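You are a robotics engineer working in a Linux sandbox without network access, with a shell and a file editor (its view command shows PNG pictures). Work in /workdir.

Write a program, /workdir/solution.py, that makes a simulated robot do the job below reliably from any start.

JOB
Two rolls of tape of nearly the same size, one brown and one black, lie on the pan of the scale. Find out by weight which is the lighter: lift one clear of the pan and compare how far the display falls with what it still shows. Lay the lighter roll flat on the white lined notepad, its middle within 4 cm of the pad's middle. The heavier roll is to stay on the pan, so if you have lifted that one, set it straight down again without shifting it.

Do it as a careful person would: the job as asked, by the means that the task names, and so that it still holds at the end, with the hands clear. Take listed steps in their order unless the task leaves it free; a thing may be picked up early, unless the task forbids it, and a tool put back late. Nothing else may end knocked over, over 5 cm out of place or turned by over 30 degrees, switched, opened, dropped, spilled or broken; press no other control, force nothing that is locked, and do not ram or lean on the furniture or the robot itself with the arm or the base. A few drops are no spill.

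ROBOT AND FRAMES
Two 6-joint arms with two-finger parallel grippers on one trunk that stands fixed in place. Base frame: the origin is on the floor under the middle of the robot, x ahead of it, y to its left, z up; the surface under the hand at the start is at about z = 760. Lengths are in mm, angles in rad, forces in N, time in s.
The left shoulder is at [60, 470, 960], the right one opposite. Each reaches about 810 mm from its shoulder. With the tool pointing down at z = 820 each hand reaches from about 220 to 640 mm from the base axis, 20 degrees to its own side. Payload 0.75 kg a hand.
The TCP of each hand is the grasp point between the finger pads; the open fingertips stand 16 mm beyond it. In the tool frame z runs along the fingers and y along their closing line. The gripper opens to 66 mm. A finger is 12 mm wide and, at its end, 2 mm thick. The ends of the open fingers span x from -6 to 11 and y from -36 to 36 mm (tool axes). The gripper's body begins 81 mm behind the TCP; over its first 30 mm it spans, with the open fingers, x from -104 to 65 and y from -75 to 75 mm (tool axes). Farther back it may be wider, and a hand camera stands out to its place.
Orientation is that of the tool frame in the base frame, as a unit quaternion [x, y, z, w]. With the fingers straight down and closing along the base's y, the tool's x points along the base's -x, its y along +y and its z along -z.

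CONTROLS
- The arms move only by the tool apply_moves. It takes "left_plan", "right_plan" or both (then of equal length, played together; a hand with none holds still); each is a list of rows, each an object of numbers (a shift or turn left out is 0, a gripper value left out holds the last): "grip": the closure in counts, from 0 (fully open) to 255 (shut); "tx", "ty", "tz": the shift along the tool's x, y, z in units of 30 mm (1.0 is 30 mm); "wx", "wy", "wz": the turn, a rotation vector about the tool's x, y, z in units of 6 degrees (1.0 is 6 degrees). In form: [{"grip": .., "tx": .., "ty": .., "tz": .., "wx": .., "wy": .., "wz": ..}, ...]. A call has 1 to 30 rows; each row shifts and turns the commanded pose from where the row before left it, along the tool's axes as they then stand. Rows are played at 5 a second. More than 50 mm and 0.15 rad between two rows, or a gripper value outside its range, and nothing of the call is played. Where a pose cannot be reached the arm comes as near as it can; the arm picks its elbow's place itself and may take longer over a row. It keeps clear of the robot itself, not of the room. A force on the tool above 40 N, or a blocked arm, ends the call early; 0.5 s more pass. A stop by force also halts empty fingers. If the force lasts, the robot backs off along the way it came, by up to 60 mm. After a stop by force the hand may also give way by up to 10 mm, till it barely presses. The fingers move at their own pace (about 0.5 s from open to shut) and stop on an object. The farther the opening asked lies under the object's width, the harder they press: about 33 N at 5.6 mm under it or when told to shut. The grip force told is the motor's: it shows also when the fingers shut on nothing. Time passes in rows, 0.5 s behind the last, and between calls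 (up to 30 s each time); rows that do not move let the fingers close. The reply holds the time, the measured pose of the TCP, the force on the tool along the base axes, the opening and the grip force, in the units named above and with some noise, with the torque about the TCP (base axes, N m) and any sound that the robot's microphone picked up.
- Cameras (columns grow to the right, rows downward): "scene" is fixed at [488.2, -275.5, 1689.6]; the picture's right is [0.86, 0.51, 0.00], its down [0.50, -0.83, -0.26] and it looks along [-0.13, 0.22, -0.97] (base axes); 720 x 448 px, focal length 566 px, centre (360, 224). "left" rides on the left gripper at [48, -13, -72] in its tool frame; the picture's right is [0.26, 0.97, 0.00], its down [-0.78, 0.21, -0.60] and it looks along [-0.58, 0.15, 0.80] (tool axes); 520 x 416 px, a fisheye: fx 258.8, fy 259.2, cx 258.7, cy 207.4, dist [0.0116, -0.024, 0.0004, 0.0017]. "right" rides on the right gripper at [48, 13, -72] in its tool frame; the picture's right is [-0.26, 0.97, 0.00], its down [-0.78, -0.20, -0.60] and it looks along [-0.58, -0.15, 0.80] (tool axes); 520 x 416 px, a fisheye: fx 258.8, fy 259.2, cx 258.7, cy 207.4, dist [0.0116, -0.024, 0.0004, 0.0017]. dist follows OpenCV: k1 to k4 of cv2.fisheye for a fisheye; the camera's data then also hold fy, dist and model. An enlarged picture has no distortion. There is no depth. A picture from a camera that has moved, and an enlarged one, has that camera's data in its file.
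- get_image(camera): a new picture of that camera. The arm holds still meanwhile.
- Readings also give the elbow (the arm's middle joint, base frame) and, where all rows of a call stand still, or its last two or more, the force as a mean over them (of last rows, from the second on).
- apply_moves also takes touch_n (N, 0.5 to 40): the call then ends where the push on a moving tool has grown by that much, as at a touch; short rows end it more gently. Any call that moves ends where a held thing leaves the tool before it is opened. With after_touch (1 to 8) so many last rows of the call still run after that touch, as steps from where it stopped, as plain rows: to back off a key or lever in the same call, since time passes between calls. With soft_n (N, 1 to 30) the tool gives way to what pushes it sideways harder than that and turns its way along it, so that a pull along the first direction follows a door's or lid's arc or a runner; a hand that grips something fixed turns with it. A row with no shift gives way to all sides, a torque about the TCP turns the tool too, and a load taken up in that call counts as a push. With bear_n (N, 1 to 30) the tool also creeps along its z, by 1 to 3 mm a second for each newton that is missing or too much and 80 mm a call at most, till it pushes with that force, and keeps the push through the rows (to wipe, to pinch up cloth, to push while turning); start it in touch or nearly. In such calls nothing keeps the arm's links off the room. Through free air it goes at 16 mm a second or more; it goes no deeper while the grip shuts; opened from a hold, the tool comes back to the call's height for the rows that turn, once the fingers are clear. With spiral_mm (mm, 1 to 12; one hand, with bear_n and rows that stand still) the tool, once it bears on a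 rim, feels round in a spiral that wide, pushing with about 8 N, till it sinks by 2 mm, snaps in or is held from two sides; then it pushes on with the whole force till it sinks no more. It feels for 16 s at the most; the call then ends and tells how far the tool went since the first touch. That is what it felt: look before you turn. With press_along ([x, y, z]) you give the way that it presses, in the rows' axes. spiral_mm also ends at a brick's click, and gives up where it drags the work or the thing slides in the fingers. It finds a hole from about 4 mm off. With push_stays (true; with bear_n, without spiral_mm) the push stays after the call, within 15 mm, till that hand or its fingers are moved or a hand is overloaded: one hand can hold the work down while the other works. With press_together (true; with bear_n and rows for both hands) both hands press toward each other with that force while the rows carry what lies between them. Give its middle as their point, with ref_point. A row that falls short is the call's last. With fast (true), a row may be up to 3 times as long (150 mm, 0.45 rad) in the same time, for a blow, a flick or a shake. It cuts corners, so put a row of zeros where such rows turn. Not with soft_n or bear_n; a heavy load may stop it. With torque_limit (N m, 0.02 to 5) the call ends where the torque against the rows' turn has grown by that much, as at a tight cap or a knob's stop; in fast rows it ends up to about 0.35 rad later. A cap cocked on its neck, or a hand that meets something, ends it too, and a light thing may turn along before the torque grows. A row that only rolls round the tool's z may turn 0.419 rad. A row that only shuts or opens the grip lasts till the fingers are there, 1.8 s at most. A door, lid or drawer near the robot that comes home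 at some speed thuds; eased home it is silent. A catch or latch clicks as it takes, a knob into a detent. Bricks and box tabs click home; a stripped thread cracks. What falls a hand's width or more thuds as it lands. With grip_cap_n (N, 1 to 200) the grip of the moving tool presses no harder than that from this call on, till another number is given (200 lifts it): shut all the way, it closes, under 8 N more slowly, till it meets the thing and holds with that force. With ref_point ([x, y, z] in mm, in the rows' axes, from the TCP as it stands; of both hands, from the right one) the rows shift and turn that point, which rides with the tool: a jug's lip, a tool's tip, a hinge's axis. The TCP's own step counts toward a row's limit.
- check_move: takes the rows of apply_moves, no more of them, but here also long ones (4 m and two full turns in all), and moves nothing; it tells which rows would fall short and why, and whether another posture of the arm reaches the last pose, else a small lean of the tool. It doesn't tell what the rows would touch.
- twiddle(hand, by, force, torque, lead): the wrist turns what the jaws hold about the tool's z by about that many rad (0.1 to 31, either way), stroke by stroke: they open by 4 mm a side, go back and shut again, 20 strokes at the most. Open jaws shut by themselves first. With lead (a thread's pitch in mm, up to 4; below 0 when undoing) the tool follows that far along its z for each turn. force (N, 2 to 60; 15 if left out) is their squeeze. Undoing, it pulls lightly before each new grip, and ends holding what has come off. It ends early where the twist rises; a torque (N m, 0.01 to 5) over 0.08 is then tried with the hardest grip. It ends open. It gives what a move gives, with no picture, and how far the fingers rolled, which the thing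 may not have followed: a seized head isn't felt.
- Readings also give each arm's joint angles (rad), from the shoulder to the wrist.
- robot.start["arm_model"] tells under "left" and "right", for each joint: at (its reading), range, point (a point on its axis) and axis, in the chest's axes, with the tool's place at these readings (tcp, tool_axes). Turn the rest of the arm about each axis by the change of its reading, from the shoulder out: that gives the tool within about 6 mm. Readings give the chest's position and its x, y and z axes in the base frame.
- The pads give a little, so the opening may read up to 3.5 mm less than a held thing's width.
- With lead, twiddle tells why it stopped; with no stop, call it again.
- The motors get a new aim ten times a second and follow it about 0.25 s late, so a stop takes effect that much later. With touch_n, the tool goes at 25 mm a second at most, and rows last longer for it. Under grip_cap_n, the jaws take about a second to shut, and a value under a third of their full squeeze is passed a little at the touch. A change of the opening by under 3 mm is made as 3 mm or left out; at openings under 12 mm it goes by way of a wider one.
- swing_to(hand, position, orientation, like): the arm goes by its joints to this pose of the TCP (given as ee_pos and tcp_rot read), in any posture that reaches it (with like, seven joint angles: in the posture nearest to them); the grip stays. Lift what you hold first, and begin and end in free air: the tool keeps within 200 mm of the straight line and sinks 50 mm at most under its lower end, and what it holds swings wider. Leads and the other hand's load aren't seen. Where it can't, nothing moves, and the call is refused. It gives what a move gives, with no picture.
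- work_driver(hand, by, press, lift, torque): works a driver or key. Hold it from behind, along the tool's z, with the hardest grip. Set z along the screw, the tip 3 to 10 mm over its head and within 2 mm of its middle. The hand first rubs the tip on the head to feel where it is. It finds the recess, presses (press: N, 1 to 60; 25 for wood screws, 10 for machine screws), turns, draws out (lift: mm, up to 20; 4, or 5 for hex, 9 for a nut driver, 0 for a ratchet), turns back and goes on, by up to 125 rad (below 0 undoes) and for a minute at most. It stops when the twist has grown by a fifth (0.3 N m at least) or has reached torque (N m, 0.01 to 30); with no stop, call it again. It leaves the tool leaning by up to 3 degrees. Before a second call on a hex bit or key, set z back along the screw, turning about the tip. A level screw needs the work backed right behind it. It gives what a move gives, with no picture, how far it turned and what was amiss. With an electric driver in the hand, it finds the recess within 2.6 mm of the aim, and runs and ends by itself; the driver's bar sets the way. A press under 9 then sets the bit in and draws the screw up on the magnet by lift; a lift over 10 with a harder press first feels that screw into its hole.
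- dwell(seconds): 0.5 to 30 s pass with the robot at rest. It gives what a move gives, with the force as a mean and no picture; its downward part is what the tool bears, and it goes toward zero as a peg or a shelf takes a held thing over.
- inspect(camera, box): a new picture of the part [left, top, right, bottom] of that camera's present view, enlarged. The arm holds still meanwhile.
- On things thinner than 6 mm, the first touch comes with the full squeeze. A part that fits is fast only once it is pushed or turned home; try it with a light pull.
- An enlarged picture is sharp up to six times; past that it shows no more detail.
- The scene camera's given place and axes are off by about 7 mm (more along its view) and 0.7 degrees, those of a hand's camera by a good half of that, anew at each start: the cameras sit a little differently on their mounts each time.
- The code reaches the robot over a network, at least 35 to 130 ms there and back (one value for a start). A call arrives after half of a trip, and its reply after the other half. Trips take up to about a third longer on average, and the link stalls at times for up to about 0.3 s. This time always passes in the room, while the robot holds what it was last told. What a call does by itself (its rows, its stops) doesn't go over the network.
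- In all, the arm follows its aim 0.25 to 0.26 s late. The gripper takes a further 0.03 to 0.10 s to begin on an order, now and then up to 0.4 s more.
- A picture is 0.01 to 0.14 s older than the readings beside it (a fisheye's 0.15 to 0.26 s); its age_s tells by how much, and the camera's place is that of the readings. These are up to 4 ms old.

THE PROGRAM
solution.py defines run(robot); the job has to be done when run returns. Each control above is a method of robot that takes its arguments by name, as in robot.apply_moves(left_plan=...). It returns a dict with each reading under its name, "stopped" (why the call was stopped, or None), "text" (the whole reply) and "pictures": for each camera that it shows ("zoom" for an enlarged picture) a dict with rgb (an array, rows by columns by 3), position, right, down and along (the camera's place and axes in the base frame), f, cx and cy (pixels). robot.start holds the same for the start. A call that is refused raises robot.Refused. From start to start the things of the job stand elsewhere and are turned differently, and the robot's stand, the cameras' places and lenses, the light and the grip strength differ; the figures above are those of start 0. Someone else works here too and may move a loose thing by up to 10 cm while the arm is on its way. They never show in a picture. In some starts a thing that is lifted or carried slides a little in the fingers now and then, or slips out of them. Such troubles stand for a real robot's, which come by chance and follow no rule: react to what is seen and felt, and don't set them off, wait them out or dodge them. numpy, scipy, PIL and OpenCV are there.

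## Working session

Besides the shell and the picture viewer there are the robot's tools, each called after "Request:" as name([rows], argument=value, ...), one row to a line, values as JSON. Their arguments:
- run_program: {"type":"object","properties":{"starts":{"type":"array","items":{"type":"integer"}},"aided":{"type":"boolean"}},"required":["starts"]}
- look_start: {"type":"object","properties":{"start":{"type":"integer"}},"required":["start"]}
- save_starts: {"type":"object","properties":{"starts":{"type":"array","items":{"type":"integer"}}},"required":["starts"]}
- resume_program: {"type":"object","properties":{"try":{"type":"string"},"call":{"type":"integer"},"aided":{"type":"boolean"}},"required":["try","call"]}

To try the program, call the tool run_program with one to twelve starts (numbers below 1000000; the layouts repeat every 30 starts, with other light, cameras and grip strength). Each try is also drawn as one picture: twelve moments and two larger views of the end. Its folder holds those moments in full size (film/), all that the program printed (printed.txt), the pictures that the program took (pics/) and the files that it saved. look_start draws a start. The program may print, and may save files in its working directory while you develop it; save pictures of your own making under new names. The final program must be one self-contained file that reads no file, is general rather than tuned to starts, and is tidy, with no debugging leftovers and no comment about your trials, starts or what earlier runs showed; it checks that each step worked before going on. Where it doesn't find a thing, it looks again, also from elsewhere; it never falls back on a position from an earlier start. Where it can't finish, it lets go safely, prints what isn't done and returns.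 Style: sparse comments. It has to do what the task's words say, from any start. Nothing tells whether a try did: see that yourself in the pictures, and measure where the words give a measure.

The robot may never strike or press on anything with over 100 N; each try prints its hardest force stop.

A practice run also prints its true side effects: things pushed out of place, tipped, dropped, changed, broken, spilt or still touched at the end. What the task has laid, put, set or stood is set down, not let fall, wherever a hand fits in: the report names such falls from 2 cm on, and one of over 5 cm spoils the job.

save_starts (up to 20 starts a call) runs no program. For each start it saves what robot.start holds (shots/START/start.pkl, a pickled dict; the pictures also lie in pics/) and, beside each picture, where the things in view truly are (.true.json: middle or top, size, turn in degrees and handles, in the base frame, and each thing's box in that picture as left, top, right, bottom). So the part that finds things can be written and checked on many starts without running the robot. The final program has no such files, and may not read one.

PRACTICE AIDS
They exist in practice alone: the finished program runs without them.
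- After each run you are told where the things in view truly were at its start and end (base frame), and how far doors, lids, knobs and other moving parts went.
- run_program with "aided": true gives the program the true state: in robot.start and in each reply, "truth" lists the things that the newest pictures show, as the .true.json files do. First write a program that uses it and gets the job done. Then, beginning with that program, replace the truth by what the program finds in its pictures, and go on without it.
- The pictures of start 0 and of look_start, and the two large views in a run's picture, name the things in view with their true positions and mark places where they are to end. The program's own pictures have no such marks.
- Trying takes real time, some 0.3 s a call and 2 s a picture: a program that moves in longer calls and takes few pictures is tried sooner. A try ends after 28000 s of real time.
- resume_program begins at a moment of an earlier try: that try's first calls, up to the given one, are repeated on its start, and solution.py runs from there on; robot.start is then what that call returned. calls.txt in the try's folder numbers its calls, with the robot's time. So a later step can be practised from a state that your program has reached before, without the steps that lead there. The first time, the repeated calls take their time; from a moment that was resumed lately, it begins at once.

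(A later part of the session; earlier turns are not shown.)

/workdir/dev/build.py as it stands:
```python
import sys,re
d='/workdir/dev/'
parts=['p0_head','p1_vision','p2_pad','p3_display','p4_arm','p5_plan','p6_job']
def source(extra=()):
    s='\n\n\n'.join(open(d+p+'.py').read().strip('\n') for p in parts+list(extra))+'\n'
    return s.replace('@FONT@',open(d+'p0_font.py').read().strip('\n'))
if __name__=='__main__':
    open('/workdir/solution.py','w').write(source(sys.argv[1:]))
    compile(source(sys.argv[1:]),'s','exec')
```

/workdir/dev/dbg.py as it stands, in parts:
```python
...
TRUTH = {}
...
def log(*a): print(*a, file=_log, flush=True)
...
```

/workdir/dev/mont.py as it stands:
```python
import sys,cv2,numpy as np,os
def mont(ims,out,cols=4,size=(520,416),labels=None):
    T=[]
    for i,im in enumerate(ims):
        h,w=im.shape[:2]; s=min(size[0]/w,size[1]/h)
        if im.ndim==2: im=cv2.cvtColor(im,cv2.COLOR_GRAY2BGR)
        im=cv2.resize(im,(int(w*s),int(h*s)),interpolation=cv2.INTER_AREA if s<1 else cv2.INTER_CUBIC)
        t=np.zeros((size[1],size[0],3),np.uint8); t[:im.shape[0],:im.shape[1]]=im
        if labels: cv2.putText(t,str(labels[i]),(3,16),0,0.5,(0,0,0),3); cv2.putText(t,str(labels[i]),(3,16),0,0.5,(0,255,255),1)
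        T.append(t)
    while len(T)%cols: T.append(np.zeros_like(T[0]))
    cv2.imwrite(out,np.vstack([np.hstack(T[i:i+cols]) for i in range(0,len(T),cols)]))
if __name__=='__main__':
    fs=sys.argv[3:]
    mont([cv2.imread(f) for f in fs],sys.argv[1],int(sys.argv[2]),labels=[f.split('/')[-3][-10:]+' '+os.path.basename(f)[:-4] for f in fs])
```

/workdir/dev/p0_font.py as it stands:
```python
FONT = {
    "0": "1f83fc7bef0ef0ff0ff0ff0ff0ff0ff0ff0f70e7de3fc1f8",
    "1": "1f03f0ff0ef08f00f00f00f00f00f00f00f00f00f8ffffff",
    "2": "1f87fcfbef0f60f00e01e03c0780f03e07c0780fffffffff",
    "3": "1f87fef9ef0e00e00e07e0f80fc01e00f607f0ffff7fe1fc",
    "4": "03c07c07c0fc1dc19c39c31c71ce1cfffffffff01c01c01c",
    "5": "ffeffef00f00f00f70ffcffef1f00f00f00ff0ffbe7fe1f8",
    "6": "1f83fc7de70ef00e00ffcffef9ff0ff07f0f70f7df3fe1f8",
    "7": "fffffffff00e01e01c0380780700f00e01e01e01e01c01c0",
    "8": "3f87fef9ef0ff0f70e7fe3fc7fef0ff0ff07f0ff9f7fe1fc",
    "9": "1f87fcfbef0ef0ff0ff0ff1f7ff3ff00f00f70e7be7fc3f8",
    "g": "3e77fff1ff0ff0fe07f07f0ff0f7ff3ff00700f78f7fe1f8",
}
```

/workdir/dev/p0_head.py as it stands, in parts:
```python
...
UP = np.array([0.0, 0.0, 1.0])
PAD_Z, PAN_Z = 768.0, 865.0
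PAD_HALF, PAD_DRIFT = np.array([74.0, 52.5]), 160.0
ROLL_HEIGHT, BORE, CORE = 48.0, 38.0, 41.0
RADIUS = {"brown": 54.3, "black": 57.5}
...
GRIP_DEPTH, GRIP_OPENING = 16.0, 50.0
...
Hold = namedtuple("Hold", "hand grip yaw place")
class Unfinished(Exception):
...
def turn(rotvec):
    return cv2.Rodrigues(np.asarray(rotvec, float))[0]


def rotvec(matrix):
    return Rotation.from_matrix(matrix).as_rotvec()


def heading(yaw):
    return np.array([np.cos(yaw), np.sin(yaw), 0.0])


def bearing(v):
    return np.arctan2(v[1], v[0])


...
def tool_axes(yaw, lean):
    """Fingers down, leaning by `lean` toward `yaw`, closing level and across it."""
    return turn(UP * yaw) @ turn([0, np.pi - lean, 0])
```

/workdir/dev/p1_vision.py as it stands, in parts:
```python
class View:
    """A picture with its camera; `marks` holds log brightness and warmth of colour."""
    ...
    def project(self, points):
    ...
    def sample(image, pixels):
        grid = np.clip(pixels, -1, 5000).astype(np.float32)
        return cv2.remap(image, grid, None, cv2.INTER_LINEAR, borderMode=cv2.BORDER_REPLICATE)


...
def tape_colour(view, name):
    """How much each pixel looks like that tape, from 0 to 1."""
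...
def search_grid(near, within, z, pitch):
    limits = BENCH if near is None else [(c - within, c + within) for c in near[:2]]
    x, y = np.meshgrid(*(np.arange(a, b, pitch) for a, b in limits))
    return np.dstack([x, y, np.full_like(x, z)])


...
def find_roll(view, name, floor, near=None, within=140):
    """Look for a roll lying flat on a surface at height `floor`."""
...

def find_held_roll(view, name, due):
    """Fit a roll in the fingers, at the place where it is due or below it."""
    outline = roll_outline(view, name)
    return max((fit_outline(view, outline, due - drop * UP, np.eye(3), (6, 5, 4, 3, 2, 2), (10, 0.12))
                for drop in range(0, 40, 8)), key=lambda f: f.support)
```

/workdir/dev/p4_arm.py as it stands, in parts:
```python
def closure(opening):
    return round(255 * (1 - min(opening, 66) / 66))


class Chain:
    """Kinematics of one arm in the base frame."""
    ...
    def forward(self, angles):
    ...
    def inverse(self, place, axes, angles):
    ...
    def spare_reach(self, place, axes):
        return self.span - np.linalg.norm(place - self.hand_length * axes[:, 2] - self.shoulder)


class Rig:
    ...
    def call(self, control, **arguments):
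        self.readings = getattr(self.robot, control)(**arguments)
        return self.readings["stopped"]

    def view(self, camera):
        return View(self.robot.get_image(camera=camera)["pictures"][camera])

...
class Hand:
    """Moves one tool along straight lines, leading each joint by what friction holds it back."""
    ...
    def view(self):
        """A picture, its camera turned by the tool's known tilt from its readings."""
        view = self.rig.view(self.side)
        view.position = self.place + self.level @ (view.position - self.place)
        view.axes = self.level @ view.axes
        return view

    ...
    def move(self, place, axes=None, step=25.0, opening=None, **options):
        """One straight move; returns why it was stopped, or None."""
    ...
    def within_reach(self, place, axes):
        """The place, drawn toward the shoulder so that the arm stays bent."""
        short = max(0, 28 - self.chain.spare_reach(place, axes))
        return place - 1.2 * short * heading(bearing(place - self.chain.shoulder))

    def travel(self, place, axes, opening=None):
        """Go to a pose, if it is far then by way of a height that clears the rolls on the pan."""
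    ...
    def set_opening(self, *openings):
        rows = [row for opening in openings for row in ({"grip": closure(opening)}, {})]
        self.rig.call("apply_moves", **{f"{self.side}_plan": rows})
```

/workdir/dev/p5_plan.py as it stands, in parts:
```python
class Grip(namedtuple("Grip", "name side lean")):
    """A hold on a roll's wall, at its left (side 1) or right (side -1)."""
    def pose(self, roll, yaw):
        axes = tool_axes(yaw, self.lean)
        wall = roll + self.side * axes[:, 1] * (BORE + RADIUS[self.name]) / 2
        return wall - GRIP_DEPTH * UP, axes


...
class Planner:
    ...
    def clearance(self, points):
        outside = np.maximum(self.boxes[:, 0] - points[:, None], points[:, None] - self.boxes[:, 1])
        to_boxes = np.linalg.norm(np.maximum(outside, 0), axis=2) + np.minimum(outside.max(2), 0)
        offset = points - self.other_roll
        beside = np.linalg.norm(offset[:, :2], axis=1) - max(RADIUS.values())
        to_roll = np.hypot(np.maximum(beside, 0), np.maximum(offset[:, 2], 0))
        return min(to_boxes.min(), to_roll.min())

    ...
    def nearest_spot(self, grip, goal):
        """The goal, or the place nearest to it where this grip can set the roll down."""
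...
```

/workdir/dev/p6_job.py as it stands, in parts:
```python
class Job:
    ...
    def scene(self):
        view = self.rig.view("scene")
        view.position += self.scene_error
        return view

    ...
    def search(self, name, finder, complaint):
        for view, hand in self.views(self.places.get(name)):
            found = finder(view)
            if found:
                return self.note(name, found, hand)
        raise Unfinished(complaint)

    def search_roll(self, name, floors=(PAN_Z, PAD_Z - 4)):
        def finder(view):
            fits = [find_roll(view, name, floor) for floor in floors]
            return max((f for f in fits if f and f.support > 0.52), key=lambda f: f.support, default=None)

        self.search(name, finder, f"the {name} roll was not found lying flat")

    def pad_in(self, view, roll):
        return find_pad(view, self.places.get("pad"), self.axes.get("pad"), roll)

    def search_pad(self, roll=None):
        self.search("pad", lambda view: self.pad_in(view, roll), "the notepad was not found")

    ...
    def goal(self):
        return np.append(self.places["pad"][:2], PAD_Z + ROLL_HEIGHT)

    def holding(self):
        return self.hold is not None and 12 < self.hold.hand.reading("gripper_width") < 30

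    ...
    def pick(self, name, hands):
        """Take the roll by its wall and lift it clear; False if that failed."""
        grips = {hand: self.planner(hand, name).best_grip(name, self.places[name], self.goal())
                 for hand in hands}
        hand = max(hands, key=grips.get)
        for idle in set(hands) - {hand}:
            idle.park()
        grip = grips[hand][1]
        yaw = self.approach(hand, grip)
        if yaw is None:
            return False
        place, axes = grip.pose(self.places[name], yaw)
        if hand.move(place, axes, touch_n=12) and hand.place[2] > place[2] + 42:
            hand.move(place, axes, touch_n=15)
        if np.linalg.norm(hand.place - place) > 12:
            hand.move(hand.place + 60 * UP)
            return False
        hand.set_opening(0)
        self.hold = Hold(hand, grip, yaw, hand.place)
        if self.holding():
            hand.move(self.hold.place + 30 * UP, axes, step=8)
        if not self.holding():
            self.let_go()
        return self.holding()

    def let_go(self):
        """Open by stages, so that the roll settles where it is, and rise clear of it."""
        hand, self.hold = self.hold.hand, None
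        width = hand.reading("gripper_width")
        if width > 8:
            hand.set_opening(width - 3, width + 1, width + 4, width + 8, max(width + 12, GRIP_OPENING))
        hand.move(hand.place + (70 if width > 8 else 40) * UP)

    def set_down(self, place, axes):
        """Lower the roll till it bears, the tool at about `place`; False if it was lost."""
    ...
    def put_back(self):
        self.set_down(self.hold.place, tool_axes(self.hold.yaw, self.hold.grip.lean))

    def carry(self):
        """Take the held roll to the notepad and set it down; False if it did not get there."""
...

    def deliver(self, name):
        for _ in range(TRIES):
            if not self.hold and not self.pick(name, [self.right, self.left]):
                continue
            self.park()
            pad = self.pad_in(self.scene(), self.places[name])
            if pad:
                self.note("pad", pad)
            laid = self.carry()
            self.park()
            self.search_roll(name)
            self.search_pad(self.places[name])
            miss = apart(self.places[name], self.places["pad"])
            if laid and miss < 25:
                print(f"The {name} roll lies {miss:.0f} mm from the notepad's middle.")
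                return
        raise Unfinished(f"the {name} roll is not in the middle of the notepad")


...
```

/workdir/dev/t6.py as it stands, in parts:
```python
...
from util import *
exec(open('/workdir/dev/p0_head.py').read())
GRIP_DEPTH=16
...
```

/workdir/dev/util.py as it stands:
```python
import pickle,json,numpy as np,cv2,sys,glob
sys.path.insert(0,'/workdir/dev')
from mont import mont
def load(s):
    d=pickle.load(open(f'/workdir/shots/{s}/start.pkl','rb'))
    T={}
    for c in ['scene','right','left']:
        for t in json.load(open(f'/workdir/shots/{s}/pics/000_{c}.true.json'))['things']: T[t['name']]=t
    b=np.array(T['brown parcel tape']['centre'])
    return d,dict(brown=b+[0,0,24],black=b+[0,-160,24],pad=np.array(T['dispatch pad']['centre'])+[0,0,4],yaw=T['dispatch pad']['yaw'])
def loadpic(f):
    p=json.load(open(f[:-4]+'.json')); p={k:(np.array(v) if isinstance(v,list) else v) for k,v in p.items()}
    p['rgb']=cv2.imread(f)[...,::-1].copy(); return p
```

View /workdir/runs/025_start19/film.png

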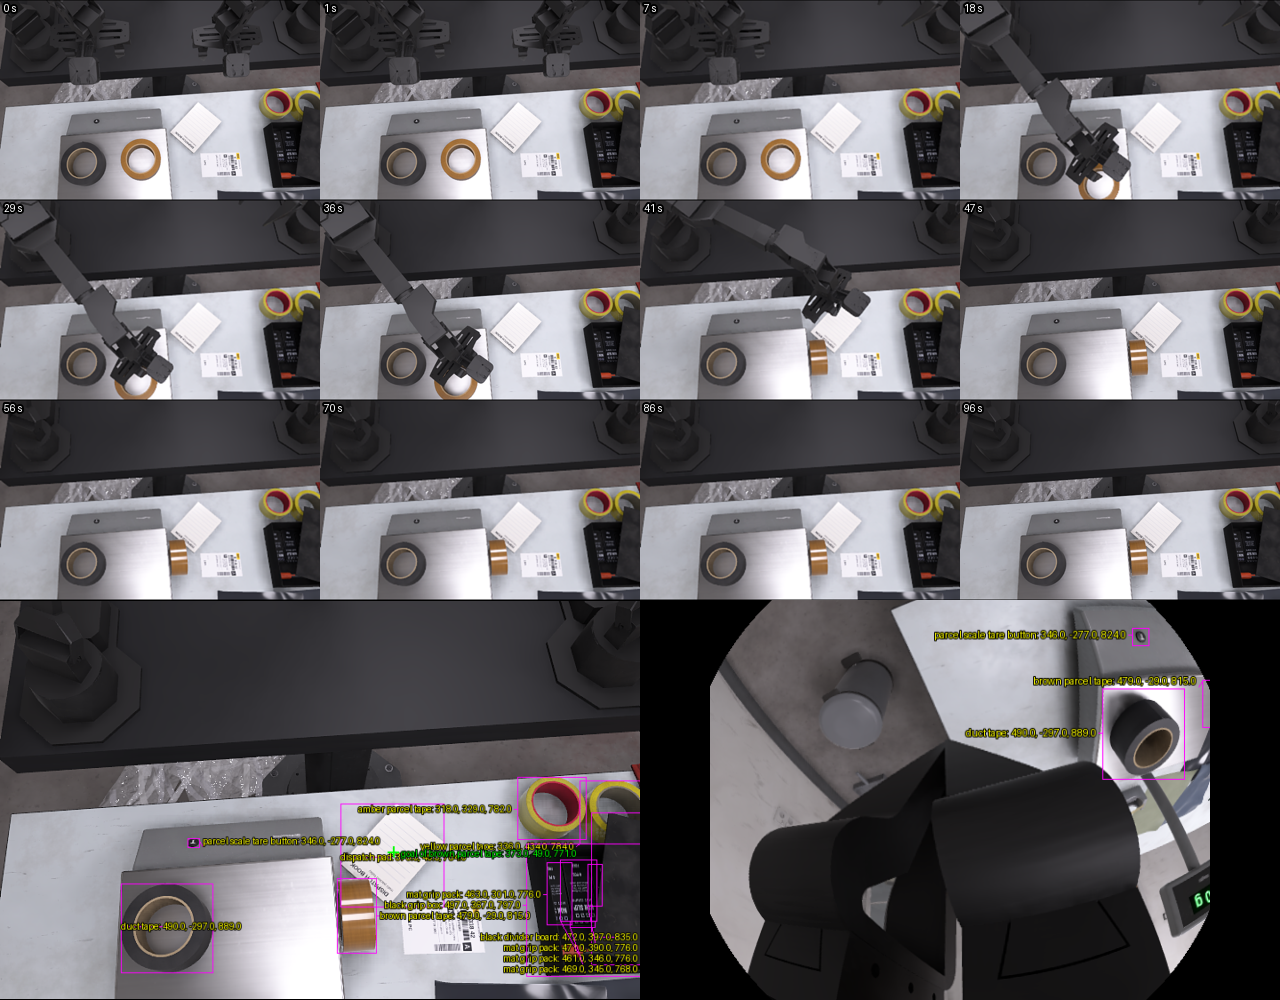

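```bash
cd /workdir && cat > dev/t20.py <<'E'
import sys; sys.path.insert(0,'/workdir/dev')
import build; exec(build.source())
from util import *
np.set_printoptions(precision=2,suppress=True,linewidth=200)
d,T=load(19)
c=Chain(d,'left'); print(c.limits.T,c.span,c.hand_length,c.shoulder)
for s in range(30):
    try: d,T=load(s)
    except Exception as e: continue
    th={t['name']:t for t in json.load(open(f'/workdir/shots/{s}/pics/000_scene.true.json'))['things']}
    print(s,'scale',(T['brown']+T['black'])[:2]/2,'pad',T['pad'][:2],{k[:9]:th[k]['centre'][:2] for k in th if k in('shipping label','black grip box','amber parcel tape')})
E
python3 dev/t20.py
```

```text
[[-3.05 -1.82  0.03 -3.05 -1.83 -3.05]
 [ 3.05  1.22  3.11  3.05  2.2   3.05]] 605.8500874565806 199.717475450395 [ 60.19 469.99 960.1 ]
0 scale [ 540. -283.] pad [411. -22.] {'amber par': [368.0, 279.0], 'shipping ': [555.0, 65.0]}
1 scale [ 540. -406.] pad [414. -32.] {'shipping ': [555.0, 115.0], 'amber par': [368.0, 329.0]}
2 scale [ 490. -401.] pad [440. -38.] {'black gri': [497.0, 367.0], 'amber par': [318.0, 329.0]}
3 scale [ 440. -180.] pad [310. 110.] {'amber par': [268.0, 329.0], 'shipping ': [455.0, 115.0]}
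4 scale [ 490. -302.] pad [371. -18.] {'shipping ': [505.0, 65.0], 'amber par': [318.0, 279.0], 'black gri': [497.0, 317.0]}
5 scale [ 490. -295.] pad [340. -15.] {'amber par': [318.0, 279.0], 'shipping ': [505.0, 65.0], 'black gri': [497.0, 317.0]}
6 scale [ 540. -266.] pad [352.  -9.] {'amber par': [368.0, 279.0], 'shipping ': [555.0, 65.0]}
7 scale [ 590. -247.] pad [429.  20.] {'amber par': [418.0, 329.0]}
8 scale [ 440. -300.] pad [319. -26.] {'shipping ': [505.0, 115.0], 'amber par': [318.0, 329.0]}
9 scale [ 490. -298.] pad [347. -34.] {'amber par': [318.0, 279.0], 'shipping ': [505.0, 65.0], 'black gri': [497.0, 317.0]}
10 scale [ 490. -376.] pad [414. -55.] {'shipping ': [505.0, 115.0], 'amber par': [318.0, 329.0]}
11 scale [ 490. -227.] pad [346.  54.] {'shipping ': [505.0, 115.0], 'amber par': [318.0, 329.0]}
12 scale [ 490. -403.] pad [ 333. -112.] {'black gri': [497.0, 367.0], 'amber par': [318.0, 329.0]}
13 scale [ 440. -149.] pad [310. 141.] {'amber par': [268.0, 329.0], 'black gri': [447.0, 367.0], 'shipping ': [455.0, 115.0]}
14 scale [ 490. -236.] pad [335.  52.] {'amber par': [318.0, 329.0], 'shipping ': [505.0, 115.0]}
15 scale [ 440. -240.] pad [310.  50.] {'shipping ': [455.0, 65.0], 'amber par': [268.0, 279.0], 'black gri': [447.0, 317.0]}
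16 scale [ 440. -217.] pad [310.  73.] {'amber par': [268.0, 279.0], 'shipping ': [455.0, 65.0], 'black gri': [447.0, 317.0]}
17 scale [ 540. -203.] pad [410.  87.] {'amber par': [368.0, 329.0], 'shipping ': [555.0, 115.0]}
18 scale [ 440. -189.] pad [310. 101.] {'amber par': [268.0, 279.0], 'shipping ': [455.0, 65.0], 'black gri': [447.0, 317.0]}
19 scale [ 490. -217.] pad [374.  48.] {'amber par': [318.0, 329.0], 'shipping ': [505.0, 115.0]}
20 scale [ 490. -457.] pad [326. -98.] {'black gri': [497.0, 367.0], 'amber par': [318.0, 329.0]}
21 scale [ 490. -192.] pad [323.  54.] {'amber par': [318.0, 329.0], 'shipping ': [505.0, 115.0]}
22 scale [ 490. -144.] pad [360. 146.] {'amber par': [318.0, 329.0], 'black gri': [497.0, 367.0]}
23 scale [ 540. -156.] pad [410. 134.] {'amber par': [368.0, 329.0], 'shipping ': [555.0, 115.0]}
24 scale [ 440. -238.] pad [256.  60.] {'shipping ': [455.0, 115.0], 'amber par': [268.0, 329.0], 'black gri': [447.0, 367.0]}
25 scale [ 490. -372.] pad [367.  56.] {'shipping ': [505.0, 115.0], 'amber par': [318.0, 329.0]}
26 scale [ 490. -378.] pad [414. -87.] {'black gri': [497.0, 367.0], 'amber par': [318.0, 329.0]}
27 scale [ 490. -133.] pad [360. 157.] {'amber par': [318.0, 329.0], 'shipping ': [505.0, 115.0]}
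28 scale [ 440. -207.] pad [314.  55.] {'shipping ': [455.0, 115.0], 'amber par': [268.0, 329.0], 'black gri': [447.0, 367.0]}
29 scale [ 440. -418.] pad [327. -24.] {'black gri': [447.0, 317.0]}
```

```bash
cd /workdir && cat > dev/t21.py <<'E'
import sys; sys.path.insert(0,'/workdir/dev')
import build; exec(build.source())
from util import *
np.set_printoptions(precision=2,suppress=True,linewidth=200)
d,T=load(19)
def path(c,ang,poses):
    out=[]
    for (a,A),(b,B) in zip(poses,poses[1:]):
        sw=rotvec(B@A.T); n=int(max(np.linalg.norm(b-a)/25,np.linalg.norm(sw)/.09))+1
        worst=0;jump=0
        for s in np.arange(1,n+1)/n:
            p,R=a+s*(b-a),turn(s*sw)@A
            new=c.inverse(p,R,ang); jump=max(jump,np.abs(new-ang).max()); ang=new
            f=c.forward(ang); worst=max(worst,np.linalg.norm(f[0]-p)+200*np.linalg.norm(rotvec(R@f[1].T)))
        out.append((ang,round(worst),round(jump,2)))
    return out
frame=turn([-np.pi/2,0,0])   # z -> +y
for roll in ([479,-29,815],[391,-113,815],[407,-210,815],[480,-260,815],[540,30,815],[560,-60,815],[500,-170,815]):
  face=np.array(roll,float)+(0,24,0)
  for side in('left','right'):
    c=Chain(d,side); ang=np.array(d[side+'_joint angles'])[Chain.JOINTS]
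    park=(c.shoulder+(220,90*np.sign(c.shoulder[1]),110),tool_axes(0,.2))
    start=(np.array(d[side+'_ee_pos']),Rotation.from_quat(d[side+'_tcp_rot']).as_matrix())
    g=Grip('brown',1,np.radians(40))
    p,A=g.pose(np.zeros(3),np.pi/2); p,A=face+frame@p,frame@A
    sp=c.spare_reach(p,A); sp2=c.spare_reach(p-100*A[:,2],A)
    print(roll,side,'spare',round(sp),round(sp2),p,A[:,2])
    if min(sp,sp2)<5: continue
    pad=np.array([360,roll[1]+80,816.]); yaw=bearing(pad-c.shoulder)+(.5 if side=='left' else 0)
    q,B=g.pose(pad,yaw)
    for r in path(c,ang,[start,park,(np.append((p-100*A[:,2])[:2],1000),A),(p-100*A[:,2],A),(p,A),(p+100*UP+(0,30,0),A),(q+110*UP,B),(q,B)])[1:]: print('     ',*r)
E
python3 dev/t21.py
```

```text
[479, -29, 815] left spare 102 148 [432.85 -21.   815.  ] [ 0.   -0.77 -0.64]
      [0.61 0.39 1.48 0.91 0.92 1.73] 0 0.18
      [0.61 0.56 1.63 1.17 0.75 1.36] 0 0.08
      [0.74 0.82 1.38 1.21 0.65 1.4 ] 0 0.06
      [0.69 0.58 1.45 1.03 0.76 1.6 ] 0 0.05
      [ 1.    0.26  1.92 -0.82  0.48  1.2 ] 0 0.11
      [ 1.    0.51  1.98 -1.49  0.35  1.92] 0 0.17
[479, -29, 815] right spare -102 -170 [432.85 -21.   815.  ] [ 0.   -0.77 -0.64]
[391, -113, 815] left spare 97 156 [ 344.85 -105.    815.  ] [ 0.   -0.77 -0.64]
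      [0.88 0.36 1.52 0.85 0.71 1.95] 0 0.17
      [0.88 0.54 1.66 1.24 0.54 1.46] 0 0.11
      [0.98 0.84 1.34 1.21 0.48 1.56] 0 0.08
      [0.94 0.59 1.44 0.98 0.57 1.8 ] 0 0.05
      [ 1.08  0.46  1.6  -0.67  0.57  1.02] 0 0.08
      [ 1.08  0.67  1.66 -1.07  0.39  1.47] 0 0.11
[391, -113, 815] right spare 14 -55 [ 344.85 -105.    815.  ] [ 0.   -0.77 -0.64]
[407, -210, 815] left spare 6 69 [ 360.85 -202.    815.  ] [ 0.   -0.77 -0.64]
      [0.97 0.69 0.97 0.64 0.81 2.26] 0 0.16
      [0.97 0.81 1.16 0.89 0.59 1.93] 0 0.07
      [1.05 1.22 0.49 0.64 0.7  2.27] 35 0.22
      [1.02 0.94 0.78 0.64 0.73 2.26] 0 0.1
      [ 1.15  0.74  1.09 -0.5   0.75  0.81] 0 0.06
      [ 1.15  0.91  1.16 -0.68  0.55  1.03] 0 0.05
[407, -210, 815] right spare 88 22 [ 360.85 -202.    815.  ] [ 0.   -0.77 -0.64]
      [ 1.03  1.12  0.12 -0.75  2.2  -1.03] 136 0.55
      [ 1.03  1.02  0.74 -0.48  2.12 -0.64] 78 0.31
      [ 0.95  0.87  1.29 -0.47  1.74 -0.51] 0 0.15
      [ 0.98  0.79  1.07 -0.49  2.01 -0.63] 0 0.06
      [ 0.99  0.12  2.13 -0.43  0.22  0.52] 0 0.23
      [ 0.99  0.41  2.19 -2.61  0.18  2.73] 0 0.74
[480, -260, 815] left spare -75 -14 [ 433.85 -252.    815.  ] [ 0.   -0.77 -0.64]
[480, -260, 815] right spare 79 21 [ 433.85 -252.    815.  ] [ 0.   -0.77 -0.64]
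      [ 0.88  1.13  0.11 -0.84  2.2  -1.21] 94 0.53
      [ 0.88  1.22  0.03 -1.05  2.2  -1.49] 182 0.08
      [ 0.8   1.22  0.03 -1.65  2.2  -2.38] 434 0.24
      [ 0.83  1.22  0.03 -1.37  2.2  -1.97] 399 0.09
      [0.87 1.22 0.03 0.74 2.2  1.71] 519 1.78
      [ 0.64  1.22  0.03 -0.27  2.2  -1.58] 591 1.66
[540, 30, 815] left spare 90 125 [493.85  38.   815.  ] [ 0.   -0.77 -0.64]
      [0.44 0.46 1.35 0.91 1.08 1.66] 0 0.18
      [0.44 0.63 1.5  1.08 0.91 1.34] 0 0.06
      [0.57 0.86 1.3  1.13 0.79 1.38] 0 0.05
      [0.52 0.64 1.36 1.   0.91 1.54] 0 0.05
      [ 0.94  0.13  2.11 -0.92  0.45  1.32] 0 0.14
      [ 0.94  0.42  2.17 -1.75  0.36  2.22] 0 0.2
[540, 30, 815] right spare -185 -251 [493.85  38.   815.  ] [ 0.   -0.77 -0.64]
[560, -60, 815] left spare 21 64 [513.85 -52.   815.  ] [ 0.   -0.77 -0.64]
      [0.57 0.71 0.93 0.81 1.09 1.91] 0 0.17
      [0.57 0.83 1.12 0.97 0.9  1.62] 0 0.06
      [0.68 1.14 0.72 0.9  0.86 1.79] 0 0.11
      [0.64 0.9  0.86 0.85 0.96 1.86] 0 0.06
      [ 1.03  0.33  1.81 -0.76  0.51  1.14] 0 0.11
      [ 1.03  0.57  1.87 -1.33  0.35  1.76] 0 0.15
[560, -60, 815] right spare -124 -186 [513.85 -52.   815.  ] [ 0.   -0.77 -0.64]
[500, -170, 815] left spare -14 41 [ 453.85 -162.    815.  ] [ 0.   -0.77 -0.64]
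[500, -170, 815] right spare -1 -62 [ 453.85 -162.    815.  ] [ 0.   -0.77 -0.64]
```

```bash
cd /workdir && cp -r dev dev_backup_1 && python3 - <<'E'
p='/workdir/dev/p1_vision.py'
s=open(p).read()
s=s.rstrip('\n')+'''


def find_standing_roll(view, name):
    """Look from above for a roll on its tread: the middle of its left face and its axes, or None."""
    pitch, radius = 2.0, RADIUS[name]
    grid = search_grid(None, 0, PAD_Z + 1.3 * radius, pitch)
    tape = view.sample(tape_colour(view, name), view.project(grid)) > 0.55
    tape = cv2.morphologyEx(tape.astype(np.uint8), cv2.MORPH_CLOSE, np.ones((11, 11)))
    for blob in cv2.findContours(tape, cv2.RETR_EXTERNAL, cv2.CHAIN_APPROX_SIMPLE)[0]:
        corners = grid[0, 0, :2] + pitch * cv2.boxPoints(cv2.minAreaRect(blob))
        across, along = sorted(np.diff(corners[:3], axis=0), key=np.linalg.norm)
        if abs(np.linalg.norm(along) - 2 * radius) < 16 and 30 < np.linalg.norm(across) < 80:
            normal = heading(bearing(across) % np.pi)
            face = np.append(corners.mean(0) + across * np.sign(across[1]) / 2, PAD_Z - 7 + radius)
            return face, np.c_[np.cross(normal, UP), -UP, normal]
    return None
'''
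open(p,'w').write(s)
E
cat > dev/t22.py <<'E'
import sys; sys.path.insert(0,'/workdir/dev')
import build; exec(build.source())
from util import *
np.set_printoptions(precision=2,suppress=True,linewidth=200)
for f,t in (('021_start5/pics/041',(391,-113,816)),('022_start7/pics/041',(479,-54,820)),('022_start20/pics/042',(407,-210,815)),('025_start19/pics/048',(479,-29,815))):
    v=View(loadpic(f'/workdir/runs/{f}_scene.png'))
    r=find_standing_roll(v,'brown')
    print(t, None if r is None else (r[0]-24*r[1][:,2]-t, np.degrees(bearing(r[1][:,2])), np.linalg.det(r[1])))
n=0
for f in sorted(glob.glob('/workdir/runs/02[34]*/pics/*_scene.png')):
    r=find_standing_roll(View(loadpic(f)),'brown')
    n+=1
    if r is not None: print(f,r[0])
print(n)
E
python3 dev/t22.py
```

```text
(391, -113, 816) (array([ 3.76,  6.91, -0.7 ]), np.float64(97.124999616576), np.float64(1.0))
(479, -54, 820) (array([-5.51,  6.53, -4.7 ]), np.float64(108.43494882292201), np.float64(1.0000000000000002))
(407, -210, 815) (array([ 10. , -10. ,   0.3]), np.float64(90.0), np.float64(1.0))
(479, -29, 815) (array([2. , 1. , 0.3]), np.float64(90.0), np.float64(1.0))
/workdir/runs/023_start1021/pics/032_scene.png [ 528.48 -374.21  815.3 ]
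/workdir/runs/023_start1025/pics/000_scene.png [ 474.  -208.   815.3]
/workdir/runs/023_start1025/pics/001_scene.png [ 441.78 -206.98  815.3 ]
/workdir/runs/023_start1025/pics/002_scene.png [ 474.  -208.   815.3]
/workdir/runs/023_start1025/pics/003_scene.png [ 475.  -208.   815.3]
/workdir/runs/023_start1026/pics/000_scene.png [ 639.53 -184.98  815.3 ]
/workdir/runs/023_start1026/pics/001_scene.png [ 639.57 -185.15  815.3 ]
/workdir/runs/023_start1026/pics/002_scene.png [ 639.77 -186.25  815.3 ]
/workdir/runs/023_start1026/pics/006_scene.png [ 640.08 -189.24  815.3 ]
/workdir/runs/023_start1026/pics/007_scene.png [ 640.13 -191.76  815.3 ]
/workdir/runs/023_start1028/pics/031_scene.png [ 437.72 -238.32  815.3 ]
/workdir/runs/023_start1030/pics/037_scene.png [ 471.27 -340.54  815.3 ]
124
```

```bash
cd /workdir && python3 - <<'E'
p='/workdir/dev/p6_job.py'
s=open(p).read()
old=s[s.index("        place, axes = grip.pose(self.places[name], yaw)\n        if hand.move(place, axes, touch_n=12)"):s.index("    def let_go(self):")]
new='''        place, axes = grip.pose(self.places[name], yaw)
        return self.take(Hold(hand, grip, yaw, place), axes, 30 * UP)

    def take(self, hold, axes, lift):
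        """Close in on the hold's place, shut the fingers and lift; False if that failed."""
        hand, place = hold.hand, hold.place
        if hand.move(place, axes, touch_n=12) and np.linalg.norm(hand.place - place) > 42:
            hand.move(place, axes, touch_n=15)
        if np.linalg.norm(hand.place - place) > 12:
            hand.move(hand.place + 2 * lift)
            return False
        hand.set_opening(0)
        self.hold = hold._replace(place=hand.place)
        if self.holding():
            hand.move(hand.place + lift, axes, step=8)
        if not self.holding():
            self.let_go()
        return self.holding()

'''
s=s.replace(old,new)
s=s.replace('''    def deliver(self, name):
''','''    def turn_flat(self, name, face, frame):
        """Take a roll that stands on its tread by its left face and set it down flat."""
        hand, grip = self.left, Grip(name, 1, np.radians(40))
        planner = self.planner(hand, name)
        wall, tool = grip.pose(np.zeros(3), np.pi / 2)
        reach = hand.chain.spare_reach(face + frame @ wall, frame @ tool)
        if reach < 0 or planner.clearance((face + frame @ wall)[None]) < 10:
            raise Unfinished(f"the {name} roll stands on its tread, out of reach")
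        for back in (110, 60):
            hand.travel(face + frame @ (wall - back * tool[:, 2]), frame @ tool, GRIP_OPENING)
            view = hand.view()
            view.position, view.axes = (view.position - face) @ frame, frame.T @ view.axes
            seen = find_roll(view, name, -ROLL_HEIGHT, np.zeros(3), 40)
            if not seen:
                return
            face, frame = face + frame @ seen.place, frame @ seen.axes
        spot, yaw = planner.nearest_spot(grip, self.goal())
        if self.take(Hold(hand, grip, yaw, face + frame @ wall), frame @ tool, frame @ (0, -25, 20)):
            place, axes = grip.pose(spot, yaw)
            self.hold = self.hold._replace(place=place)
            hand.move(hand.place + frame @ (0, -30, 20), step=8)
            hand.move(place + 90 * UP, axes, step=16)
            self.put_back()

    def find_again(self, name):
        """Find the roll after a carry, and turn it flat if it has fallen on its tread."""
        for _ in range(3):
            self.park()
            view = self.scene()
            standing = not find_flat_roll(view, name) and find_standing_roll(view, name)
            if not standing:
                break
            self.turn_flat(name, *standing)
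        self.search_roll(name)

    def deliver(self, name):
''')
s=s.replace('''            laid = self.carry()
            self.park()
            self.search_roll(name)
''','''            laid = self.carry()
            self.find_again(name)
''')
old=s[s.index("    def search_roll("):s.index("    def pad_in(")]
new='''    def search_roll(self, name, floors=FLOORS):
        self.search(name, lambda view: find_flat_roll(view, name, floors),
                    f"the {name} roll was not found lying flat")

'''
s=s.replace(old,new)
open(p,'w').write(s)
p='/workdir/dev/p1_vision.py'
s=open(p).read()
s=s.replace('''def find_held_roll(''','''def find_flat_roll(view, name, floors=FLOORS):
    """Look all over the bench for a roll lying flat at one of these heights."""
    fits = [find_roll(view, name, floor) for floor in floors]
    return max((f for f in fits if f and f.support > 0.52), key=lambda f: f.support, default=None)


def find_held_roll(''')
open(p,'w').write(s)
p='/workdir/dev/p0_head.py'
s=open(p).read()
s=s.replace("PAD_Z, PAN_Z = 768.0, 865.0\n","PAD_Z, PAN_Z = 768.0, 865.0\nFLOORS = (PAN_Z, PAD_Z - 4)\n")
open(p,'w').write(s)
E
cat > dev/injT.py <<'E'
def run(robot):
    job = Job(robot)
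    print('arm_model' in robot.start, list(robot.start)[:30])
    job.places = {'scale': np.array([490., -217, 0]), 'black': np.array([490., -297, 913]), 'brown': np.array([374., 48, 816]), 'pad': np.array([372., 50, 768])}
    job.axes = {'pad': turn(UP * np.radians(-47))}
    job.find_again('brown')
    job.search_pad(job.places['brown'])
    print(job.places)
    job.park()
E
python3 dev/build.py dbg injT
```

```text
(no output)
```

Request:
resume_program(try="025_start19", call=38, aided=true)

```text
start 19: the program ran to its end; ended at 94 s after 28 calls; force stops 0; side effects: none; picture: runs/026_start19/film.png
truly, at the start (base frame, mm): brown parcel tape middle [490.0, -137.0, 889.0], turned -90.0 degrees; dispatch pad middle [374.0, 48.0, 764.0], turned -137.0 degrees; parcel scale tare button middle [346.0, -277.0, 824.0], slid to -0.0 (shut 0.0, open 2.0); duct tape middle [490.0, -297.0, 889.0], turned -90.0 degrees; parcel scale middle [490.0, -217.0, 970.0], turned -90.0 degrees; amber parcel tape middle [318.0, 329.0, 782.0], turned -90.0 degrees; shipping label middle [505.0, 115.0, 761.0], its own corners [[464.0, 52.0, 761.0], [540.0, 48.0, 761.0], [546.0, 178.0, 761.0], [470.0, 182.0, 761.0]], 100% lying open; mat grip pack middle [463.0, 301.0, 776.0], turned -93.0 degrees; mat grip pack middle [461.0, 346.0, 776.0], turned -93.0 degrees; black divider board middle [472.0, 397.0, 835.0], turned -112.0 degrees; mat grip pack middle [469.0, 345.0, 768.0], turned -93.0 degrees
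truly, at the end (base frame, mm): brown parcel tape middle [377.0, 60.0, 792.0], turned 133.0 degrees; dispatch pad middle [373.0, 49.0, 764.0], turned -137.0 degrees; yellow parcel tape middle [336.0, 434.0, 784.0], turned -90.0 degrees; black divider board middle [472.0, 397.0, 835.0], turned -112.0 degrees; amber parcel tape middle [318.0, 329.0, 782.0], turned -90.0 degrees; duct tape middle [490.0, -297.0, 889.0], turned -90.0 degrees; parcel scale tare button middle [346.0, -277.0, 824.0], slid to -0.0 (shut 0.0, open 2.0); mat grip pack middle [471.0, 390.0, 776.0], turned -93.0 degrees; mat grip pack middle [461.0, 346.0, 776.0], turned -93.0 degrees; black grip box middle [497.0, 367.0, 797.0], turned -93.0 degrees; mat grip pack middle [469.0, 345.0, 768.0], turned -93.0 degrees; mat grip pack middle [463.0, 301.0, 776.0], turned -93.0 degrees
truly, parts that move: parcel scale tare button slides from 0 (shut) to 2 (open) mm: -0 at the start, -0 to -0 on the way, -0 at the end
True ['stopped', 'text', 'clock', 'left_ee_pos', 'left_tcp_rot', 'left_wrist_force', 'left_ft_torque', 'left_gripper_width', 'left_grasp_force', 'left_joint angles', 'left_elbow', 'right_ee_pos', 'right_tcp_rot', 'right_wrist_force', 'right_ft_torque', 'right_gripper_width', 'right_grasp_force', 'right_joint angles', 'right_elbow', "right joints allow a turn about the tool's z of", 'chest position', 'chest axes', 'truth', 'pictures', 'arm_model']
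{'scale': array([ 490., -217.,    0.]), 'black': array([ 490., -297.,  913.]), 'brown': array([374.9,  58.3, 811.9]), 'pad': array([370. ,  47.5, 763.1])}
```

```bash
cd /workdir && cut -c1-200 runs/026_start19/log.txt | sed 's/duc\[[^]]*\]0//; s/dis\[[^]]*\]0//'; ls runs/026_start19/pics/*left.png
```

```text
find_again ['brown'] 
  find_roll fixed brown None
  find_roll fixed brown None
turn_flat ['brown'] 
  t52.6 l to [ 434.9   64.3 1000. ] err [ 1.3  0.9 -5.4] [ 1.1  0.1 -0.1] F [-13.2, 9.9, -0.6] w 49.9 0.1 bro[479, -29, 815]90  
  t54.3 l to [434.9  64.3 886. ] err [-0.1  1.4 -3.6] [0.3 0.2 0.5] F [2.6, -2.6, 4.3] w 49.9 0.0 bro[479, -29, 815]90  
  find_roll hand brown (array([-3.4,  1.7, -4.4]), 0.8, array([-1.1,  0.1]))
  t55.6 l to [431.3  22.4 851.3] err [ 2.8  2.5 -2. ] [ 0.2 -0.1  0.4] F [-11.2, 9.7, 4.6] w 49.9 0.0 bro[479, -29, 815]90  
  find_roll hand brown (array([ 1.2, -1.7, -3.9]), 0.63, array([0. , 0.6]))
take [] bro[479, -29, 815]90  
  t59.1 l to [432.5 -27.7 815.8] err [ 1.5  1.5 -3.3] [0.3 0.  0.5] F [-13.6, 12.9, 6.9] w 49.9 0.0 bro[479, -33, 814]90  
   opening 0 21.8 [433.5 -25.1 808.9] bro[477, -32, 817]89  
  t62.1 l to [433.8  -4.6 833.5] err [-3.6  0.3 -8.7] [ 0.5  1.4 -0. ] F [14.8, -13.2, -12.4] w 21.1 20.0 bro[475, -12, 829]87  
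take -> True
  t64.0 l to [430.5  16.3 854.4] err [-1.3  0.   0.1]  F [13.6, -13.1, -11.4] w 21.1 19.8 bro[474, 8, 859]87  
  t71.6 l to [409.1  77.5 890. ] err [-1.7  1.1  3.2] [ 0.2 -0.1 -0.1] F [13.1, -13.9, -6.6] w 20.3 20.3 bro[369, 54, 883]11  
put_back [] bro[369, 54, 883]11  
set_down [] bro[369, 54, 883]11  
  t73.6 l to [409.1  77.5 828. ] err [0.5 1.  2.5] [ 0.5 -0.8 -0.4] F [1.8, -0.6, 2.7] w 20.3 20.3 bro[373, 57, 818]12  
   step gap [0.4 0.6 0.1] F [1.1, 0.0, 1.9] bro[373, 58, 813]11  
   step gap [1.3 1.4 0.6] F [2.5, 0.3, 1.2] bro[374, 59, 809]11  
   step gap [2.  1.9 0.8] F [1.5, 0.3, 2.0] bro[375, 59, 806]11  
   step gap [1.8 1.7 1.8] F [-2.5, 3.9, 4.6] bro[375, 60, 802]11  
   step gap [2.7 1.8 4.7] F [-5.0, 6.3, 9.7] bro[376, 60, 801]10  
   step gap [3.7 1.7 7.1] F [-4.1, 7.2, 10.8] bro[377, 60, 800]9  
   step gap [5.  1.5 9.3] F [-5.0, 6.3, 11.6] bro[377, 60, 799]8  
   step gap [ 4.9  1.6 -0.5] F [4.4, -3.2, -0.2] bro[377, 60, 799]8  
let_go [] bro[377, 60, 799]8  
   opening 50.0 49.9 [414.2  79.7 810.6] bro[377, 60, 792]0  
  t86.5 l to [414.2  79.7 880.6] err [3.5 5.8 1.2]  F [0.2, -1.0, -9.8] w 49.9 0.0 bro[377, 60, 792]0  
set_down -> True
  t88.4 l to [ 417.7   85.5 1000. ] err [-4.3 -3.5  1.8]  F [0.6, 0.0, -8.3] w 49.9 0.0 bro[377, 60, 792]0  
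  t92.6 l to [ 280.1  560.  1070.1] err [ 1.1 -2.8  3.5] [-0.1 -1.2 -1.7] F [-6.5, -4.4, -9.0] w 49.9 0.0 bro[377, 60, 792]0  
  find_roll fixed brown None
  find_roll fixed brown (array([375. ,  58.3, 812.2]), 0.83, array([-0.1, -0. ]))
search_roll ['brown'] bro[377, 60, 792]0  
  find_roll fixed brown None
  find_roll fixed brown (array([374.9,  58.3, 811.9]), 0.84, array([-0.1, -0. ]))
search_pad [] bro[377, 60, 792]0  
  find_pad fixed  (array([370. ,  47.5, 763.1]), np.float64(1.1), array([-0.1, -0.1]))
runs/026_start19/pics/052_left.png
runs/026_start19/pics/054_left.png
```

View /workdir/runs/026_start19/film.png

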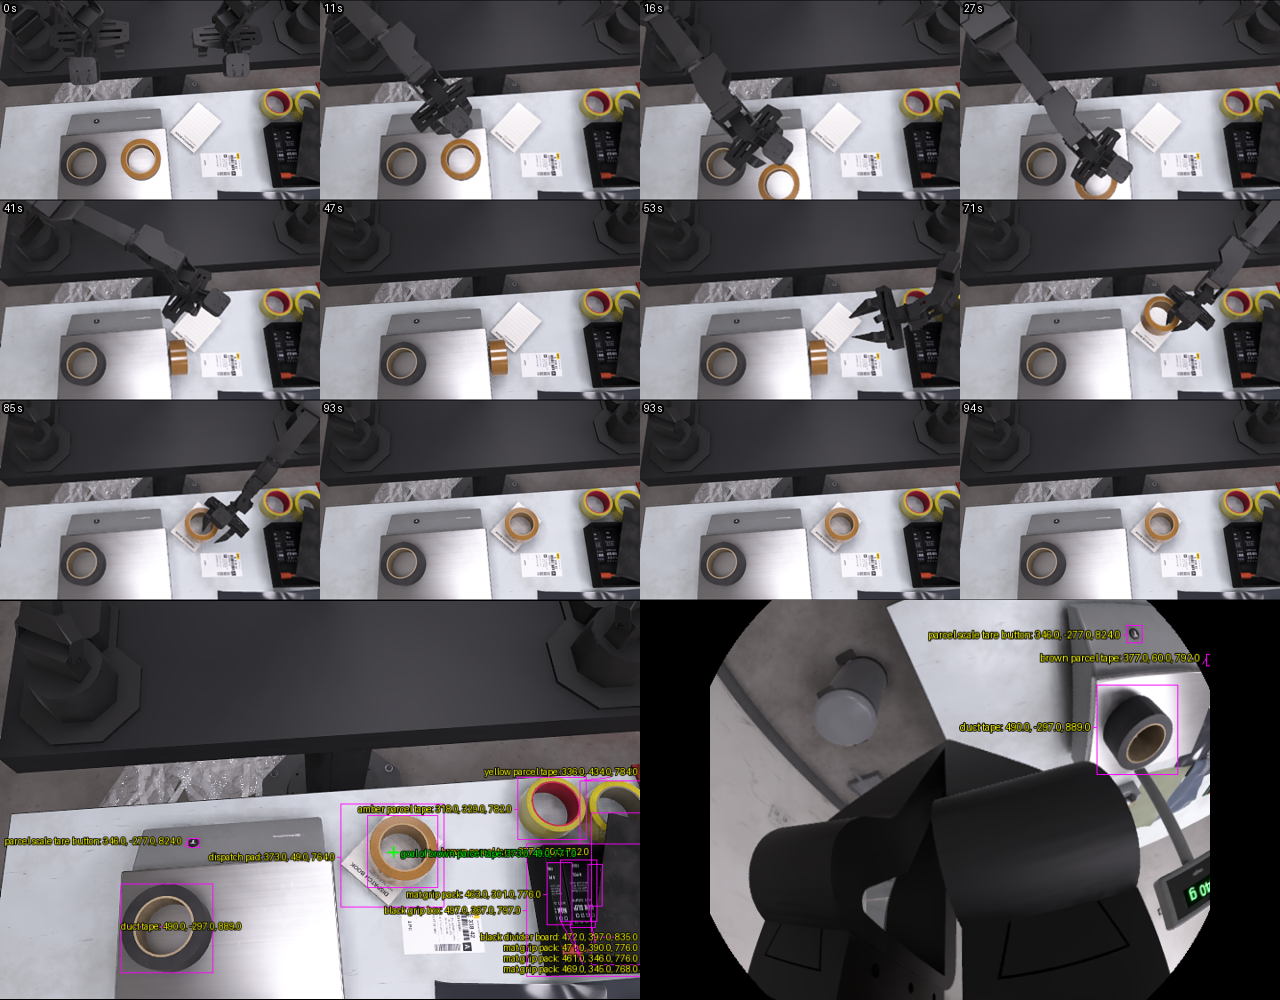

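```bash
cd /workdir && python3 - <<'E'
p='/workdir/dev/p6_job.py'
s=open(p).read()
old=s[s.index("    def turn_flat("):s.index("    def deliver(")]
new='''    def turn_flat(self, name, face, frame):
        """Take a roll on its tread by its left face and set it down flat; False if that failed."""
        hand, grip = self.left, Grip(name, 1, np.radians(40))
        planner = self.planner(hand, name)
        wall, tool = grip.pose(np.zeros(3), np.pi / 2)
        place = face + frame @ wall
        if hand.chain.spare_reach(place, frame @ tool) < 0 or planner.clearance(place[None]) < 10:
            return False
        for back in (110, 60):
            hand.travel(face + frame @ (wall - back * tool[:, 2]), frame @ tool, GRIP_OPENING)
            view = hand.view()
            view.position, view.axes = (view.position - face) @ frame, frame.T @ view.axes
            seen = find_roll(view, name, -ROLL_HEIGHT, np.zeros(3), 40)
            if not seen:
                return False
            face, frame = face + frame @ seen.place, frame @ seen.axes
        spot, yaw = planner.nearest_spot(grip, self.goal())
        lift = 25 * UP + 20 * frame[:, 2]
        if not self.take(Hold(hand, grip, yaw, face + frame @ wall), frame @ tool, lift):
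            return False
        place, axes = grip.pose(spot, yaw)
        self.hold = self.hold._replace(place=place)
        hand.move(hand.place + lift, step=8)
        hand.move(hand.within_reach(place + 90 * UP, axes), axes, step=16)
        return self.set_down(place, axes)

    def on_tread(self, name):
        """With the hands parked: the roll's left face and axes if it stands on its tread."""
        self.park()
        view = self.scene()
        return not find_flat_roll(view, name) and find_standing_roll(view, name)

'''
s=s.replace(old,new)
s=s.replace('''            laid = self.carry()
            self.find_again(name)
''','''            laid = self.carry()
            for _ in range(3):
                standing = not laid and self.on_tread(name)
                if standing:
                    laid = self.turn_flat(name, *standing)
            self.park()
            self.search_roll(name)
''')
open(p,'w').write(s)
E
cat > dev/injE.py <<'E'
_once = []
_mv = Hand.move
def _mvE(self, place, axes=None, step=25.0, *a, **k):
    if step == 16 and not _once:
        _once.append(1)
        y0 = TRUTH['brown parcel tape']['centre'][1]
        want = TRUTH['duct tape']['centre'][1] + 80 + 165 + 20 * ((self.rig.robot.start["right_ee_pos"][0] * 10) % 7) / 6
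        share = (want - y0) / (TRUTH['dispatch pad']['centre'][1] - y0)
        mid = self.place + share * (place - self.place)
        _mv(self, mid, turn(share * rotvec(axes @ self.axes.T)) @ self.axes, step)
        log('INJECT slip', share)
        self.rig.call("apply_moves", right_plan=[{"grip": closure(36)}, {}, {}, {}, {}, {"grip": 255}, {}])
    return _mv(self, place, axes, step, *a, **k)
Hand.move = _mvE
E
python3 dev/build.py dbg injE
```

```text
(no output)
```

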